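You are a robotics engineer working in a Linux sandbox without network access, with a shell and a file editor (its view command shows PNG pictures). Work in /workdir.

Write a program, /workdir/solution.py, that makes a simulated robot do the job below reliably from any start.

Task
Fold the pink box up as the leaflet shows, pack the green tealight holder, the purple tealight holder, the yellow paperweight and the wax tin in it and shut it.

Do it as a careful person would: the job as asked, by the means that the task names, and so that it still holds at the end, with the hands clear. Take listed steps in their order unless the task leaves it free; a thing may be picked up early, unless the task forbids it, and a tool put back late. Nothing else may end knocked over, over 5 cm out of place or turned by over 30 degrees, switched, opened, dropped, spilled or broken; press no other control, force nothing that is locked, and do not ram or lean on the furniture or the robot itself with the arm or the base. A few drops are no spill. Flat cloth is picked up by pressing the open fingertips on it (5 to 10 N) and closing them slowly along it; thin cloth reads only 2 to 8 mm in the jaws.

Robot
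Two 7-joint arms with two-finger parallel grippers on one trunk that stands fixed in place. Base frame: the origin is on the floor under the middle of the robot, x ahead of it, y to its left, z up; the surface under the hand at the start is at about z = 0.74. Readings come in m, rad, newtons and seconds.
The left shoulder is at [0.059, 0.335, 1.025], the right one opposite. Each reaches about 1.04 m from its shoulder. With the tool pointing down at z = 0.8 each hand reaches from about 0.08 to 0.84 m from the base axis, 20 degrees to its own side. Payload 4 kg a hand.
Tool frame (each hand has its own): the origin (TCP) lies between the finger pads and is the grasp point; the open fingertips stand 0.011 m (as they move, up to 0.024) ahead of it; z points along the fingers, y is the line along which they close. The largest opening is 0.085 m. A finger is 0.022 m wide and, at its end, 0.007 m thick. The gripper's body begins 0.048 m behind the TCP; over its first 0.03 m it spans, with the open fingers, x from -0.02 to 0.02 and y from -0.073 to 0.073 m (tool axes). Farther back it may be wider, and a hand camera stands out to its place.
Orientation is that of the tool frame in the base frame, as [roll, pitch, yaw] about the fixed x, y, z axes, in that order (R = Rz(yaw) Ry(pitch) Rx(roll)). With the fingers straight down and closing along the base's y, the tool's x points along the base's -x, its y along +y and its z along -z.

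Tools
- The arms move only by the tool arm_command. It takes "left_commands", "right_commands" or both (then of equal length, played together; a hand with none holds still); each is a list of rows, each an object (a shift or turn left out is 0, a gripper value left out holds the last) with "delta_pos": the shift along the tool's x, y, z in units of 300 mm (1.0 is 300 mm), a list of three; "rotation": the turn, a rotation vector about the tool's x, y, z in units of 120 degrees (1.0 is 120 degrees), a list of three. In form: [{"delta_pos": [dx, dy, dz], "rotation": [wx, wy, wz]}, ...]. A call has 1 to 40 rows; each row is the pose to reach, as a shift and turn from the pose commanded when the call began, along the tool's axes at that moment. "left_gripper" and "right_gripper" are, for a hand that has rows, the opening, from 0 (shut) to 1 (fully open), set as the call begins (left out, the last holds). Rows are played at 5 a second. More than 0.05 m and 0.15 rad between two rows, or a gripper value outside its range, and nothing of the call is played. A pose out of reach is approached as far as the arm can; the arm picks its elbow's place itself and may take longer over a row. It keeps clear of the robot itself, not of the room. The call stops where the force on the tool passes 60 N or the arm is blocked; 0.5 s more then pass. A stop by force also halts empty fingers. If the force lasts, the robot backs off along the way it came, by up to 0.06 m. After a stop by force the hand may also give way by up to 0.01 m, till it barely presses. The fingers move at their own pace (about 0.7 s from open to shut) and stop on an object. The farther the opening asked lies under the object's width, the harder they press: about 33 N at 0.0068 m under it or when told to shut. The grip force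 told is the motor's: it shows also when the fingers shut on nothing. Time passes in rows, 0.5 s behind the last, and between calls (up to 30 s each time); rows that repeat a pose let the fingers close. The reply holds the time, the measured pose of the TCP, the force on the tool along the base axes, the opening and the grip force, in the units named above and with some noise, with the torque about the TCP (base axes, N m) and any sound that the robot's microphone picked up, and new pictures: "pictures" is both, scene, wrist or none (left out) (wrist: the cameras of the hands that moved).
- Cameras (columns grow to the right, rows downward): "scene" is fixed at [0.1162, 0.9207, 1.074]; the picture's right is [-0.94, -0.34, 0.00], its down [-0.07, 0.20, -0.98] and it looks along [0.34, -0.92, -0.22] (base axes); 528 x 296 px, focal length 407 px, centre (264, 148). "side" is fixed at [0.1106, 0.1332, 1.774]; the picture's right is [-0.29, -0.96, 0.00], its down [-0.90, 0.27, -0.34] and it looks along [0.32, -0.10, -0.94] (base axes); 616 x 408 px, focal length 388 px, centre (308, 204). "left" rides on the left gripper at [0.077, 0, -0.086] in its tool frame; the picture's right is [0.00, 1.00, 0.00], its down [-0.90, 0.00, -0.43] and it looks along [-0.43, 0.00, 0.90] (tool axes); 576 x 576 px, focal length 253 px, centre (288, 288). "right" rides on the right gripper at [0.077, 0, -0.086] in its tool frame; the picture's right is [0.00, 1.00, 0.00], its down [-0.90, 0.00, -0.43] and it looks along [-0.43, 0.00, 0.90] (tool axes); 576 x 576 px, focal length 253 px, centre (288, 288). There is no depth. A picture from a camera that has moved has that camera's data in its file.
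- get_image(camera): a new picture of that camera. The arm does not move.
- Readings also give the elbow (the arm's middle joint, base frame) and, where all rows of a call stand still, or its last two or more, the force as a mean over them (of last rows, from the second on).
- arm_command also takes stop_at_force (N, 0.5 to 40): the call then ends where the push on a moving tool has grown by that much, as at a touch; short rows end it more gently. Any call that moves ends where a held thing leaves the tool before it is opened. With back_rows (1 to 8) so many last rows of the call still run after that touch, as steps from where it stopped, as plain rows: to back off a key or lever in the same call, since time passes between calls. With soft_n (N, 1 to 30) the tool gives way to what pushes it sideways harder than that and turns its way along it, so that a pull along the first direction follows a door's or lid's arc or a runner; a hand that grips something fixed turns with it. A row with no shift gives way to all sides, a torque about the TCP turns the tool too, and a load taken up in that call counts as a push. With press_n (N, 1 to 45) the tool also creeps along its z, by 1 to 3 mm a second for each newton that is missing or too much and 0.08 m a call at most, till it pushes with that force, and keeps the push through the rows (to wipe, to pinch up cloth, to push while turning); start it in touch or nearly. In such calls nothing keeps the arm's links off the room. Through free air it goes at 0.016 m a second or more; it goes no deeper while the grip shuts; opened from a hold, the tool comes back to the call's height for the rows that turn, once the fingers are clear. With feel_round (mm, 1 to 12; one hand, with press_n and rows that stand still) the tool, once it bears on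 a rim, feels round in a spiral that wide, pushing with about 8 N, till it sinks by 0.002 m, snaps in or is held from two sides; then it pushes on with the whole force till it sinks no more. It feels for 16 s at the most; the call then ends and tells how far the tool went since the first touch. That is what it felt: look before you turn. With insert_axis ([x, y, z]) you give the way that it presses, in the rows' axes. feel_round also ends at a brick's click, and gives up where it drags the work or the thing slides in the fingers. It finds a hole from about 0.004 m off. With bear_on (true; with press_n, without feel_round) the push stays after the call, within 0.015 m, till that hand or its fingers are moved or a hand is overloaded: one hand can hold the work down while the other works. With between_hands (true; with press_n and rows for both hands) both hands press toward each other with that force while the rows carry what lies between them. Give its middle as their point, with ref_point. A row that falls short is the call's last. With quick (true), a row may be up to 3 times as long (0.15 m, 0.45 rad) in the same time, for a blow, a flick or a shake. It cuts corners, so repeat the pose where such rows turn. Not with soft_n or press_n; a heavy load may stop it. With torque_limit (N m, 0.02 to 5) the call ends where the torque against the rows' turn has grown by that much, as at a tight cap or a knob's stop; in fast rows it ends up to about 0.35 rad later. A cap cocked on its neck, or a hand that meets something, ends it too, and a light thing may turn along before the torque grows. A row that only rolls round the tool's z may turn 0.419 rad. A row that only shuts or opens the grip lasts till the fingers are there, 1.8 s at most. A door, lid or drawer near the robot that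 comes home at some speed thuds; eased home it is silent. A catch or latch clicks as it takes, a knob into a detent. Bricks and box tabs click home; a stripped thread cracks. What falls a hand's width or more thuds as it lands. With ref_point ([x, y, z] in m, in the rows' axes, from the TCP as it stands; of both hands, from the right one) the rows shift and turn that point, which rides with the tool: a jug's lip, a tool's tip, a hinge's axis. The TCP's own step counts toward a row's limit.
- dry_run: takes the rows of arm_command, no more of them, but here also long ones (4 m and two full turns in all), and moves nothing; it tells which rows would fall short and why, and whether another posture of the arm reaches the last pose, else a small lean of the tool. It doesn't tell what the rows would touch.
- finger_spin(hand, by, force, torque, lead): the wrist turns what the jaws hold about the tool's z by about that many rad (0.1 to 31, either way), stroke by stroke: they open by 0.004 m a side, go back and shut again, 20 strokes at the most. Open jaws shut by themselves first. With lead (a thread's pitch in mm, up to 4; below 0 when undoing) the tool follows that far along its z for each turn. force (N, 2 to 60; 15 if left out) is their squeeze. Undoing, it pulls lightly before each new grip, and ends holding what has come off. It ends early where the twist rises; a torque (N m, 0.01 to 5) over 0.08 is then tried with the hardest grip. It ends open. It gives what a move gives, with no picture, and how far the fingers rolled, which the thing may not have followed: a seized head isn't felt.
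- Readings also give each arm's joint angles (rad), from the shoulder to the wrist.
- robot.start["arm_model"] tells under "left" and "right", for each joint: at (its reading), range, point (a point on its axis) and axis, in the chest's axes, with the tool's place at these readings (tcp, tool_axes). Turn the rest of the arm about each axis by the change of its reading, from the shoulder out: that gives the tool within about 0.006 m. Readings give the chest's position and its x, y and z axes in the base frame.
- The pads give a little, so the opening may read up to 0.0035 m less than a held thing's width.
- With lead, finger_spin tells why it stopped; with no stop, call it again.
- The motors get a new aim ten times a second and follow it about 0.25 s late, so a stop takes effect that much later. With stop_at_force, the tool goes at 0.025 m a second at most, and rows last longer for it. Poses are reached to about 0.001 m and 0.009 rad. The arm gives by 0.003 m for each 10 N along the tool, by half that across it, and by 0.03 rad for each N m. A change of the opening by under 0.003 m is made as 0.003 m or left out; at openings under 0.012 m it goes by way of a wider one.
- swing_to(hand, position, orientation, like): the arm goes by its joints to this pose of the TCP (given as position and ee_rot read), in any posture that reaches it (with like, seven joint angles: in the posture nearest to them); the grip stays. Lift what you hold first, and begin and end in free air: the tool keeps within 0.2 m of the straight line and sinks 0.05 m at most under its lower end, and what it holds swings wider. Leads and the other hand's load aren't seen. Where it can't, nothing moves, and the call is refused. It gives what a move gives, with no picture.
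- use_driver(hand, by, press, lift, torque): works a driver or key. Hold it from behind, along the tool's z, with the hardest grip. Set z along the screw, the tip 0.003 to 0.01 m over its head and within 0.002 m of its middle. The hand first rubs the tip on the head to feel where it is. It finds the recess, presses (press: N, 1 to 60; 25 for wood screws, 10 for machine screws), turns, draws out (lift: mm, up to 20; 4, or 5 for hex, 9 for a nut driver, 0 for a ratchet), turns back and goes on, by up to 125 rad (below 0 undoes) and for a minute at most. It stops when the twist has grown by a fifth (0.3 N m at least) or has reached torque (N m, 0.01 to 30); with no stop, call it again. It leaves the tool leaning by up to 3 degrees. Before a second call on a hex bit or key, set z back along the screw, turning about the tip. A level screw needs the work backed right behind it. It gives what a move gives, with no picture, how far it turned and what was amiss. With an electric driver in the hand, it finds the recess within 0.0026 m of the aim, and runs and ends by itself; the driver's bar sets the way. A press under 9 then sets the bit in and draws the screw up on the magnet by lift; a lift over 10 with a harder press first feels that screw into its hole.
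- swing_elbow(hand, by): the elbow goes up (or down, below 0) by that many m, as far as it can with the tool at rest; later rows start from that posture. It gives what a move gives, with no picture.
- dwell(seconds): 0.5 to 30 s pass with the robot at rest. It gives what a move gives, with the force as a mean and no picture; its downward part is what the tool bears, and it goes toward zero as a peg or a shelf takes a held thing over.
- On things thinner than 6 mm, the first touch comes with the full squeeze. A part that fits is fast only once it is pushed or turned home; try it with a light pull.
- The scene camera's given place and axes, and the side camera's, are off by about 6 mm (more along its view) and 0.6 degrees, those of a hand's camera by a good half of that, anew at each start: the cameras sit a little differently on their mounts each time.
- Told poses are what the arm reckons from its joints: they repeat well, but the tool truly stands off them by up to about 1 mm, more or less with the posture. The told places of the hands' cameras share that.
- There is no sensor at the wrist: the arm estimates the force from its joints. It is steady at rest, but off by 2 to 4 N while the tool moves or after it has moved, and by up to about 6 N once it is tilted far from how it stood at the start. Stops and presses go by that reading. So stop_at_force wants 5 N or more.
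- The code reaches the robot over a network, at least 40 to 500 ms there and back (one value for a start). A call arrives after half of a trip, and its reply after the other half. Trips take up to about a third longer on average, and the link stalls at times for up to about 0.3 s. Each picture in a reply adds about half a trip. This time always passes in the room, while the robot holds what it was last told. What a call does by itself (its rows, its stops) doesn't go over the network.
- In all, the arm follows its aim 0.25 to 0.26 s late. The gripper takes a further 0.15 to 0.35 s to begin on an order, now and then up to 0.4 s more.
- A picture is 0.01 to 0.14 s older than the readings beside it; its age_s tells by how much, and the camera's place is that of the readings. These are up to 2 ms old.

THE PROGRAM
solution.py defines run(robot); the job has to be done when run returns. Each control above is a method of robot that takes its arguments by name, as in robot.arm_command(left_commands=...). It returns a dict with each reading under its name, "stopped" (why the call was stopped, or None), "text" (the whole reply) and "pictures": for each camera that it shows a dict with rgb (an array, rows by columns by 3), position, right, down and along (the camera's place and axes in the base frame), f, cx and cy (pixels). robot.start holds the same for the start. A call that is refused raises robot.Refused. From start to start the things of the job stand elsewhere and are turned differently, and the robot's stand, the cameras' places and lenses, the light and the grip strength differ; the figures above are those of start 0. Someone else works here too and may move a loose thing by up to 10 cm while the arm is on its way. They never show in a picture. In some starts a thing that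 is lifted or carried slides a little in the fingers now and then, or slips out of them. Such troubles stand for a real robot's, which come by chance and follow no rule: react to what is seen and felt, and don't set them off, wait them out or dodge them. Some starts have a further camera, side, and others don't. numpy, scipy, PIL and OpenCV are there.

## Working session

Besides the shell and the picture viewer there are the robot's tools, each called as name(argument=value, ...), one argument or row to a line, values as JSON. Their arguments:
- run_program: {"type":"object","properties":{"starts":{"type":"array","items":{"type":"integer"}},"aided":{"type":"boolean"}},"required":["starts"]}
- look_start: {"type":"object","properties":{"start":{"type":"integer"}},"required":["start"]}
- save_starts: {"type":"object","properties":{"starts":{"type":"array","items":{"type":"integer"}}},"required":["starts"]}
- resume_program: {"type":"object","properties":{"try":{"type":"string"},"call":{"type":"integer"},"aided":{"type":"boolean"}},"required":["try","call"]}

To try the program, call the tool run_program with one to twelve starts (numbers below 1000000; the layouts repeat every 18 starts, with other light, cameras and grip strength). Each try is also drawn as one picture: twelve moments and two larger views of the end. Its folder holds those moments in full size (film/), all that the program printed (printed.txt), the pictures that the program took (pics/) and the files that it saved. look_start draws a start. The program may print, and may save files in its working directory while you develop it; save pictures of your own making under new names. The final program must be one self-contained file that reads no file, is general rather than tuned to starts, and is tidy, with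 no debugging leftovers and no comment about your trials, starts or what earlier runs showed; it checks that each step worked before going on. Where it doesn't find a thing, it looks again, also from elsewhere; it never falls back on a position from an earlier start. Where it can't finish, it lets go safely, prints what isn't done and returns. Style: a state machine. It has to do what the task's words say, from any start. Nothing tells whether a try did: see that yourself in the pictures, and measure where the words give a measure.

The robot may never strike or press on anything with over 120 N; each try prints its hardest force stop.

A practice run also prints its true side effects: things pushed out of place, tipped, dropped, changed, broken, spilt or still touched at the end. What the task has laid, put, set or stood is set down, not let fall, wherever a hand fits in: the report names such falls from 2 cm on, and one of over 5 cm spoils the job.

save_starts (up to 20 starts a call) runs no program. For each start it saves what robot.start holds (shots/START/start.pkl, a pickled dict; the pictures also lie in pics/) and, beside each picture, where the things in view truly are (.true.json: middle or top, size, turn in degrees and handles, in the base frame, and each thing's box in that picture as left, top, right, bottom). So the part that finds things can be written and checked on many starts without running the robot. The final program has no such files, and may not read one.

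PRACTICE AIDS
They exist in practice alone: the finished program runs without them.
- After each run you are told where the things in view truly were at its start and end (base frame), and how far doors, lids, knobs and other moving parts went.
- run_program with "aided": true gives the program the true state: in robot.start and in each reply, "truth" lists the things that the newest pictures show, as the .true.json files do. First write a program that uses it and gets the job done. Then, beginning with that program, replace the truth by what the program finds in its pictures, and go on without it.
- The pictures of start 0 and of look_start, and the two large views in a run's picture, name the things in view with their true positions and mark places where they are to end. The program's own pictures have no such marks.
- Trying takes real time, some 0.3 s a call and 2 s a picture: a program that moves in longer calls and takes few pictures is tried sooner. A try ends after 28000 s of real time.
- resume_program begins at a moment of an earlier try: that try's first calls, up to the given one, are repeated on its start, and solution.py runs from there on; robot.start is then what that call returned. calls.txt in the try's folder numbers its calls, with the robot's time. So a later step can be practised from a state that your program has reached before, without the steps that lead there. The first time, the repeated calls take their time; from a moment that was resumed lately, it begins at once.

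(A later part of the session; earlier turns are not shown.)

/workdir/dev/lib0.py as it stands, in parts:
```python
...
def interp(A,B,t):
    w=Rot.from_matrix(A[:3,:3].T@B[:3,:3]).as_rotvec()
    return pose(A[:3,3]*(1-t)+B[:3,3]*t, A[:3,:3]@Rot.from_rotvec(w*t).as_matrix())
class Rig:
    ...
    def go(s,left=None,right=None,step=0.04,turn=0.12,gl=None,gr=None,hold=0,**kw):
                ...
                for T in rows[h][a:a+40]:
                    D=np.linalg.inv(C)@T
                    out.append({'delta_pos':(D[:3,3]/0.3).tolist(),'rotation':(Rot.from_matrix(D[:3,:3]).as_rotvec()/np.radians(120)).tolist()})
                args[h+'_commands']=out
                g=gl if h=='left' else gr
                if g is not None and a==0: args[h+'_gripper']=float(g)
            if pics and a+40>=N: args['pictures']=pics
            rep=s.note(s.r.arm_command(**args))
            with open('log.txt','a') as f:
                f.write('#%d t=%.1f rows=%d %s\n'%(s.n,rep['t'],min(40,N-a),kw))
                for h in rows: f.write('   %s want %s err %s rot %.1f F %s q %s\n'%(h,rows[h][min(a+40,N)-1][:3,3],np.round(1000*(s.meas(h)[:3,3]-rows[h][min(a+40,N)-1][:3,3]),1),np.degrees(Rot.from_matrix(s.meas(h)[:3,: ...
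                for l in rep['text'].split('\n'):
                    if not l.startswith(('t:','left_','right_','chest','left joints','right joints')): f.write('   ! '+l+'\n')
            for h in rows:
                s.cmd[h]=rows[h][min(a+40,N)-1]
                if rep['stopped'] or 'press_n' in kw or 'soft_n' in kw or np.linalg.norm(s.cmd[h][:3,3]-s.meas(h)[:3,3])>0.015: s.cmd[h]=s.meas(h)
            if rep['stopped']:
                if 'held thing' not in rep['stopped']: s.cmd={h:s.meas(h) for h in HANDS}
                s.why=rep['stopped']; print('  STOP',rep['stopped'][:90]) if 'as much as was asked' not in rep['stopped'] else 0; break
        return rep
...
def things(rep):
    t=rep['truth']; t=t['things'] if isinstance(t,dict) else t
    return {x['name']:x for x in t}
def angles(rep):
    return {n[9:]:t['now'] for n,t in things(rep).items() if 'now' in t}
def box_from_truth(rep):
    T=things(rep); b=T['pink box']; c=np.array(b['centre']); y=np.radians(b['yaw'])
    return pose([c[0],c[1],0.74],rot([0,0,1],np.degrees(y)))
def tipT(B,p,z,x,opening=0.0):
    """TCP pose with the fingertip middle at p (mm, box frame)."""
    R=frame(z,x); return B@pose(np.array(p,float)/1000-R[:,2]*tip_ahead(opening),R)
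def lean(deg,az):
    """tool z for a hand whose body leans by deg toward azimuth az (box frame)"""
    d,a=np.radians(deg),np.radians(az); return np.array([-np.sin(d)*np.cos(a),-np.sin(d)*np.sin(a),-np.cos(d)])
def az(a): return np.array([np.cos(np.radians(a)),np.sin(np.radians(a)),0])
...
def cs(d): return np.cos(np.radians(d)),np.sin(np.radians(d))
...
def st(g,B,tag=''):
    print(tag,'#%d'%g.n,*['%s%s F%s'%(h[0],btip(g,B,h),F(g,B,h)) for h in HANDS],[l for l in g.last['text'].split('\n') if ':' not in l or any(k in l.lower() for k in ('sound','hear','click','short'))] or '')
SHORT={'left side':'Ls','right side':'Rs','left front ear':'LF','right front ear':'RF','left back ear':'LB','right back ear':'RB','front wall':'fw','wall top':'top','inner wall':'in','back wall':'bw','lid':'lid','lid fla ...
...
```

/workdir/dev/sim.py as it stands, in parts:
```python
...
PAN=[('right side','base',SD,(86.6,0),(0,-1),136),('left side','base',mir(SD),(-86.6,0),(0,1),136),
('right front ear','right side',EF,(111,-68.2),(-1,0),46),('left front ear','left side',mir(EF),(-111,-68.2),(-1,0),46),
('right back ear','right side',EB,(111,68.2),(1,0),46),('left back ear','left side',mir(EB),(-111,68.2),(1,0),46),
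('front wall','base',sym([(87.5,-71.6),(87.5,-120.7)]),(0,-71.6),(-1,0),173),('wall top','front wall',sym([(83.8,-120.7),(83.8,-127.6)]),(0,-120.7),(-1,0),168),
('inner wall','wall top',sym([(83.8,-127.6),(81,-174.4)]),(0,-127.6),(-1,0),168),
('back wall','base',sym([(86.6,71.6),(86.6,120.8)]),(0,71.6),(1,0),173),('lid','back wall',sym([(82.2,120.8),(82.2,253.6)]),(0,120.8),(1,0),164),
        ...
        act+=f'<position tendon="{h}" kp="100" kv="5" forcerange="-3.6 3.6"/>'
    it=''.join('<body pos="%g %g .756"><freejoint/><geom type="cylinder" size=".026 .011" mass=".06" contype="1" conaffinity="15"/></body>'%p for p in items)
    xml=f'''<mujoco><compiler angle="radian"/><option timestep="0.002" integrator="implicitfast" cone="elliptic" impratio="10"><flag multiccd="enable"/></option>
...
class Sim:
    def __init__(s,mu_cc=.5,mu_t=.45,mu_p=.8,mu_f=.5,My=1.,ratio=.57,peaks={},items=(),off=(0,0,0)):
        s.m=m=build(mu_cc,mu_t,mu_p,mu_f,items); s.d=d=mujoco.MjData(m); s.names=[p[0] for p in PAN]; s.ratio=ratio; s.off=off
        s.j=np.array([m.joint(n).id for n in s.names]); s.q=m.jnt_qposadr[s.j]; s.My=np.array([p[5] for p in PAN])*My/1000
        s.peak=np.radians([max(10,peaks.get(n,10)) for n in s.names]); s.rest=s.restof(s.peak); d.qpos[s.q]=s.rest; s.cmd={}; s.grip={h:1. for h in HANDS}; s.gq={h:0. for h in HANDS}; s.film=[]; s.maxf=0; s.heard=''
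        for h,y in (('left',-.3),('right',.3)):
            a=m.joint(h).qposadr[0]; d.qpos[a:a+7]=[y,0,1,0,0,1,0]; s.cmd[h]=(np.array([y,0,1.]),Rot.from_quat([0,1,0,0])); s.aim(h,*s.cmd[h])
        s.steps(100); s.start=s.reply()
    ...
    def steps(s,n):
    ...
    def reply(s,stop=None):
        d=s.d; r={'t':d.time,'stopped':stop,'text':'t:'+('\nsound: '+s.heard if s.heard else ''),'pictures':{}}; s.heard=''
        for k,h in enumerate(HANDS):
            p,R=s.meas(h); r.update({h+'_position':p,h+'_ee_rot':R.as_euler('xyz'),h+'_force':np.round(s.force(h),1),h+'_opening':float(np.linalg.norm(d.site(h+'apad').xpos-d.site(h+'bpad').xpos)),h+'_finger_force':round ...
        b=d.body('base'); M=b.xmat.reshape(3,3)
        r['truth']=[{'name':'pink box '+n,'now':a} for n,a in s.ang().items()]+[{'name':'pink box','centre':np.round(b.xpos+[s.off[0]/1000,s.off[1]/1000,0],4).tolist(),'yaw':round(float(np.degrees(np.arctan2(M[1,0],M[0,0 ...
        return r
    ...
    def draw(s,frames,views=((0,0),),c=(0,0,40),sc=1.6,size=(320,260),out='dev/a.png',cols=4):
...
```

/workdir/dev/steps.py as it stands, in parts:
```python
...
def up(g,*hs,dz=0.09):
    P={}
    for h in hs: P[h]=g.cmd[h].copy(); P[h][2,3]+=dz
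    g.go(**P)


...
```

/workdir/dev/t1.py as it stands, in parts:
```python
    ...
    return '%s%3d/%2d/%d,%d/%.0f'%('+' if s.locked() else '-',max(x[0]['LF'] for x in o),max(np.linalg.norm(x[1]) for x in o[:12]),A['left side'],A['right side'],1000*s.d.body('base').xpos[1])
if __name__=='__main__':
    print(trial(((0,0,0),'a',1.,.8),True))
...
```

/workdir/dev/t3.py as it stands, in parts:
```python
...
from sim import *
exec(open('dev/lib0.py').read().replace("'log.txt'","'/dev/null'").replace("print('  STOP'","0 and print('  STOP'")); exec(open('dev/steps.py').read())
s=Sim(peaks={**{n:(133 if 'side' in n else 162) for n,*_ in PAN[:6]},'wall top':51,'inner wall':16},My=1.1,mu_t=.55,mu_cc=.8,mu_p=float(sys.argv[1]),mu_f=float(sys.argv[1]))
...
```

```bash
cd /workdir
cat >> dev/steps.py <<'E'

def lidpt(bw,lh,a,d=0):
    c,s=cs(bw); C,S=cs(bw+lh); return 71.6+49.2*c+a*C-d*S,1.5+49.2*s+a*S+d*C
def press(g,B,h,x,y,z=3,l=0,laz=90,cam=-90,depth=14):
    H=lambda k:tipT(B,[x,y,z+k],lean(l,laz),az(cam)); g.go(**{h:H(110-z),'g'+h[0]:0}); g.go(**{h:H(3)}); g.go(**{h:H(-depth)},step=.004,hold=1)
def wing(g,B,w,sg,th0,v=True,d=4,peak=105):
    out=0 if sg>0 else 180; r=165.5
    def T(x,y,z,l): return tipT(B,[sg*x,y,z],lean(l,out),az(-90))
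    def arc(t,d=d):
        c,s=cs(t); ov=np.interp(t,[0,55,85],[0.5,2,17]) if th0==0 else np.interp(t,[45,85],[12,17])
        return T(112,71.6+11+(r-d)*c+1.5*s,(r-.7*d)*s-ov,np.interp(t,[10,60],[0,15]))
    if th0==0:
        g.go(**{w:T(112,256,90,0),'g'+w[0]:0}); g.go(**{w:[T(112,256,8,0),T(112,256,-0.3,0)]}); g.go(**{w:arc(0)},step=.004); v and st(g,B,'edge')
        for seg in (list(np.arange(.5,5,.5))+list(np.arange(5,21,1.5)),range(22,56,3),range(58,91,4)):
            g.go(**{w:[arc(t) for t in seg]}); v and (st(g,B),live(g))
    else:
        p=arc(th0,-25); q=p.copy(); q[2,3]+=0.07
        g.go(**{w:q,'g'+w[0]:0}); g.go(**{w:[p]+[arc(t,0) for t in range(th0,91,4)]+[arc(90)]}); v and (st(g,B),live(g))
    def sw(p):
        c,s=cs(p); return T(82.2+30*c+13*s,71.6-30*s+13*c,148,15)
    g.go(**{w:[sw(p) for p in range(0,61,10)]}); v and (st(g,B),live(g))
    g.go(**{w:[sw(p) for p in np.linspace(70,peak,5)]}); v and (st(g,B),live(g))
    g.go(**{w:[sw(90),T(112,50,148,15),T(135,75,148,15),T(155,80,165,15)]},step=.01); v and live(g,'rest')
def flap(g,B,w,x=-40,cam=0,th0=47,v=True,back=35,ln=45):
    def T(y,z,l,op): return tipT(B,[x,y,z],lean(l,-90),az(cam),op/1000)
    G='g'+w[0]
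    def rear(t,extra=0):
        y,z=lidpt(t,0,173.5,-1.5); return T(y+extra-25,z-20,0,50)
    y,z=lidpt(th0,0,173.5); g.go(**{w:T(y-5,z+50,0,50),G:50/85})
    g.go(**{w:[rear(th0,20)]+[rear(t) for t in range(th0,88,5)]+[T(58,200,0,50)]}); v and (st(g,B),live(g))
    g.go(**{w:T(80,200,0,3),G:0},step=.006,hold=3); v and (print(g.last[w+'_opening'],g.last[w+'_finger_force'],end=''),live(g))
    def held(t,l):
        y,z=lidpt(t,0,132.8); c,s=cs(l); return T(y-17*s,z+17*c,l,3)
    g.go(**{w:[held(87+(back-87)*k,ln*k) for k in np.linspace(0,1,11)]}); v and (st(g,B),live(g))
    g.go(**{w:[held(back+(50-back)*k,ln+(15-ln)*k) for k in np.linspace(0,1,5)]})
    p=g.cmd[w]; g.go(**{w:p,G:.5},hold=2); up(g,w,dz=.06); v and live(g,'rest')
E
python3 - <<'E'
s=open('dev/sim.py').read()
s=s.replace("items=(),off=(0,0,0)):","items=(),off=(0,0,0),q0={},mi=.06):").replace("d.qpos[s.q]=s.rest;","d.qpos[s.q]=[np.radians(q0[n]) if n in q0 else r for n,r in zip(s.names,s.rest)]; d.eq_active[-3:]=bool(q0);")
s=s.replace('pos="%g %g .756"','pos="%g %g .7541"')
s+='''
def tray(**kw):
    pk={**{n:(133 if 'side' in n else 162) for n,*_ in PAN[:6]},'front wall':91,'wall top':98,'inner wall':108,**kw.pop('peaks',{})}
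    return Sim(peaks=pk,q0={n:90 for n in ('left side','right side','left front ear','right front ear','front wall','wall top','inner wall')},**kw)
'''
open('dev/sim.py','w').write(s)
E
cat > dev/t4.py <<'E'
import sys,os; sys.path.insert(0,'dev')
from sim import *
exec(open('dev/lib0.py').read().replace("'log.txt'","'/dev/null'").replace("print('  STOP'","0 and print('  STOP'")); exec(open('dev/steps.py').read())
for k in list(SHORT):
    if 'ear' in k or 'side' in k or k in('front wall','wall top','inner wall'): SHORT[k]='_'
def live(g,tag=''):
    A={SHORT[k]:v for k,v in angles(g.last).items()}; b=things(g.last)['pink box']
    print('    >',tag,' '.join('%s=%.0f'%(k,A[k]) for k in ('bw','lid','flap','Lw','Rw')),np.round(np.array(b['centre'][:2])*1000),b['yaw'],b['tilt']); return A
if __name__=='__main__':
    s=tray(My=1.05,mu_t=.5,mu_cc=.8,mu_p=1.1,mu_f=1.)
    g=Rig(s); B=box_from_truth(s.start)
    press(g,B,'right',20,23); wing(g,B,'left',-1,0)
    up(g,'right',dz=.1); g.go(right=tipT(B,[160,20,200],lean(0,0),az(-90)),left=tipT(B,[-140,20,150],lean(0,0),az(-90)))
    press(g,B,'left',-20,23); wing(g,B,'right',1,47)
    up(g,'left',dz=.12); g.go(left=tipT(B,[-100,100,230],lean(0,0),az(0)))
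    press(g,B,'right',35,-30,l=15,laz=0); flap(g,B,'left')
    print(len(s.film)); s.draw([6,8,9,10,11,20,21,22,30,31,32,33],views=((20,20),),c=(0,80,130),sc=.8)
E
python3 dev/t4.py | cut -c1-130
```

```text
edge #6 l[-112.8  248.6    0.4] F[-1.6  8.3  1.7] r[20.1 22.7  2.8] F[ 0.1 -0.5 26.3] 
 #7 l[-112.   234.9   54.6] F[0. 0. 0.] r[20.1 22.6  2.8] F[ 0.1 -0.8 26.3] 
    >  bw=0 lid=-0 flap=-0 Lw=-0 Rw=0 [ 0. -1.] 0.3 0
 #8 l[-112.   176.5  131.3] F[0. 0. 0.] r[20.1 22.6  2.8] F[ 0.1 -0.7 26.3] 
    >  bw=0 lid=-0 flap=-0 Lw=-0 Rw=0 [ 0. -1.] 0.3 0
 #9 l[-112.    84.1  145.7] F[0. 0. 0.] r[20.  22.7  2.8] F[ 0.1 -0.6 26.3] 
    >  bw=0 lid=-0 flap=-0 Lw=-0 Rw=0 [ 0. -1.] 0.3 0
 #10 l[-108.5   52.1  148. ] F[0. 0. 0.] r[20.  22.7  2.8] F[ 0.1 -0.5 26.3] 
    >  bw=0 lid=-0 flap=-0 Lw=-0 Rw=0 [ 0. -1.] 0.3 0
 #11 l[-87.   39.3 148. ] F[0. 0. 0.] r[20.  22.8  2.8] F[ 0.1 -0.4 26.3] 
    >  bw=0 lid=-0 flap=-0 Lw=-0 Rw=0 [ 0. -1.] 0.3 0
    > rest bw=0 lid=-0 flap=-0 Lw=-0 Rw=0 [ 0. -1.] 0.3 0
 #19 l[-20.   23.    2.8] F[ 0.   0.  26.4] r[112.   84.1 145.7] F[0. 0. 0.] 
    >  bw=0 lid=-0 flap=0 Lw=0 Rw=-0 [ 0. -1.] 0.3 0
 #20 l[-20.   23.    2.8] F[ 0.   0.  26.4] r[108.5  52.1 148. ] F[0. 0. 0.] 
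    >  bw=0 lid=-0 flap=0 Lw=0 Rw=-0 [ 0. -1.] 0.3 0
 #21 l[-20.   23.    2.8] F[ 0.   0.  26.4] r[ 87.   39.3 148. ] F[0. 0. 0.] 
    >  bw=0 lid=-0 flap=0 Lw=0 Rw=-0 [ 0. -1.] 0.3 0
    > rest bw=0 lid=-0 flap=0 Lw=0 Rw=-0 [ 0. -1.] 0.3 0
 #29 l[-40.   58.  199.9] F[0. 0. 0.] r[ 34.5 -30.    3.8] F[-1.3  0.  28.3] 
    >  bw=0 lid=-0 flap=-0 Lw=-0 Rw=0 [ 0. -1.] 0.3 0
0.0004384786363647841 33.1    >  bw=0 lid=-0 flap=-0 Lw=-0 Rw=0 [ 0. -1.] 0.3 0
 #31 l[-40.  208.6 118. ] F[0. 0. 0.] r[ 34.2 -30.    3.8] F[-1.7  0.  28.3] 
    >  bw=0 lid=-0 flap=-0 Lw=-0 Rw=0 [ 0. -1.] 0.3 0
    > rest bw=0 lid=-0 flap=-0 Lw=-0 Rw=0 [ 0. -1.] 0.3 0
34
```

```bash
cd /workdir && ls && wc -l dev/*.py
```

```text
dev
pics
runs
shots
solution.py
start0
   19 dev/e1.py
   22 dev/e2.py
   29 dev/e3.py
   11 dev/e4.py
    7 dev/e5.py
   13 dev/e6.py
   64 dev/fit0.py
   24 dev/fit1.py
  120 dev/lib0.py
   15 dev/m.py
   17 dev/rect.py
  132 dev/sim.py
  192 dev/steps.py
   19 dev/t1.py
    2 dev/t2.py
    9 dev/t3.py
   17 dev/t4.py
  712 total
```

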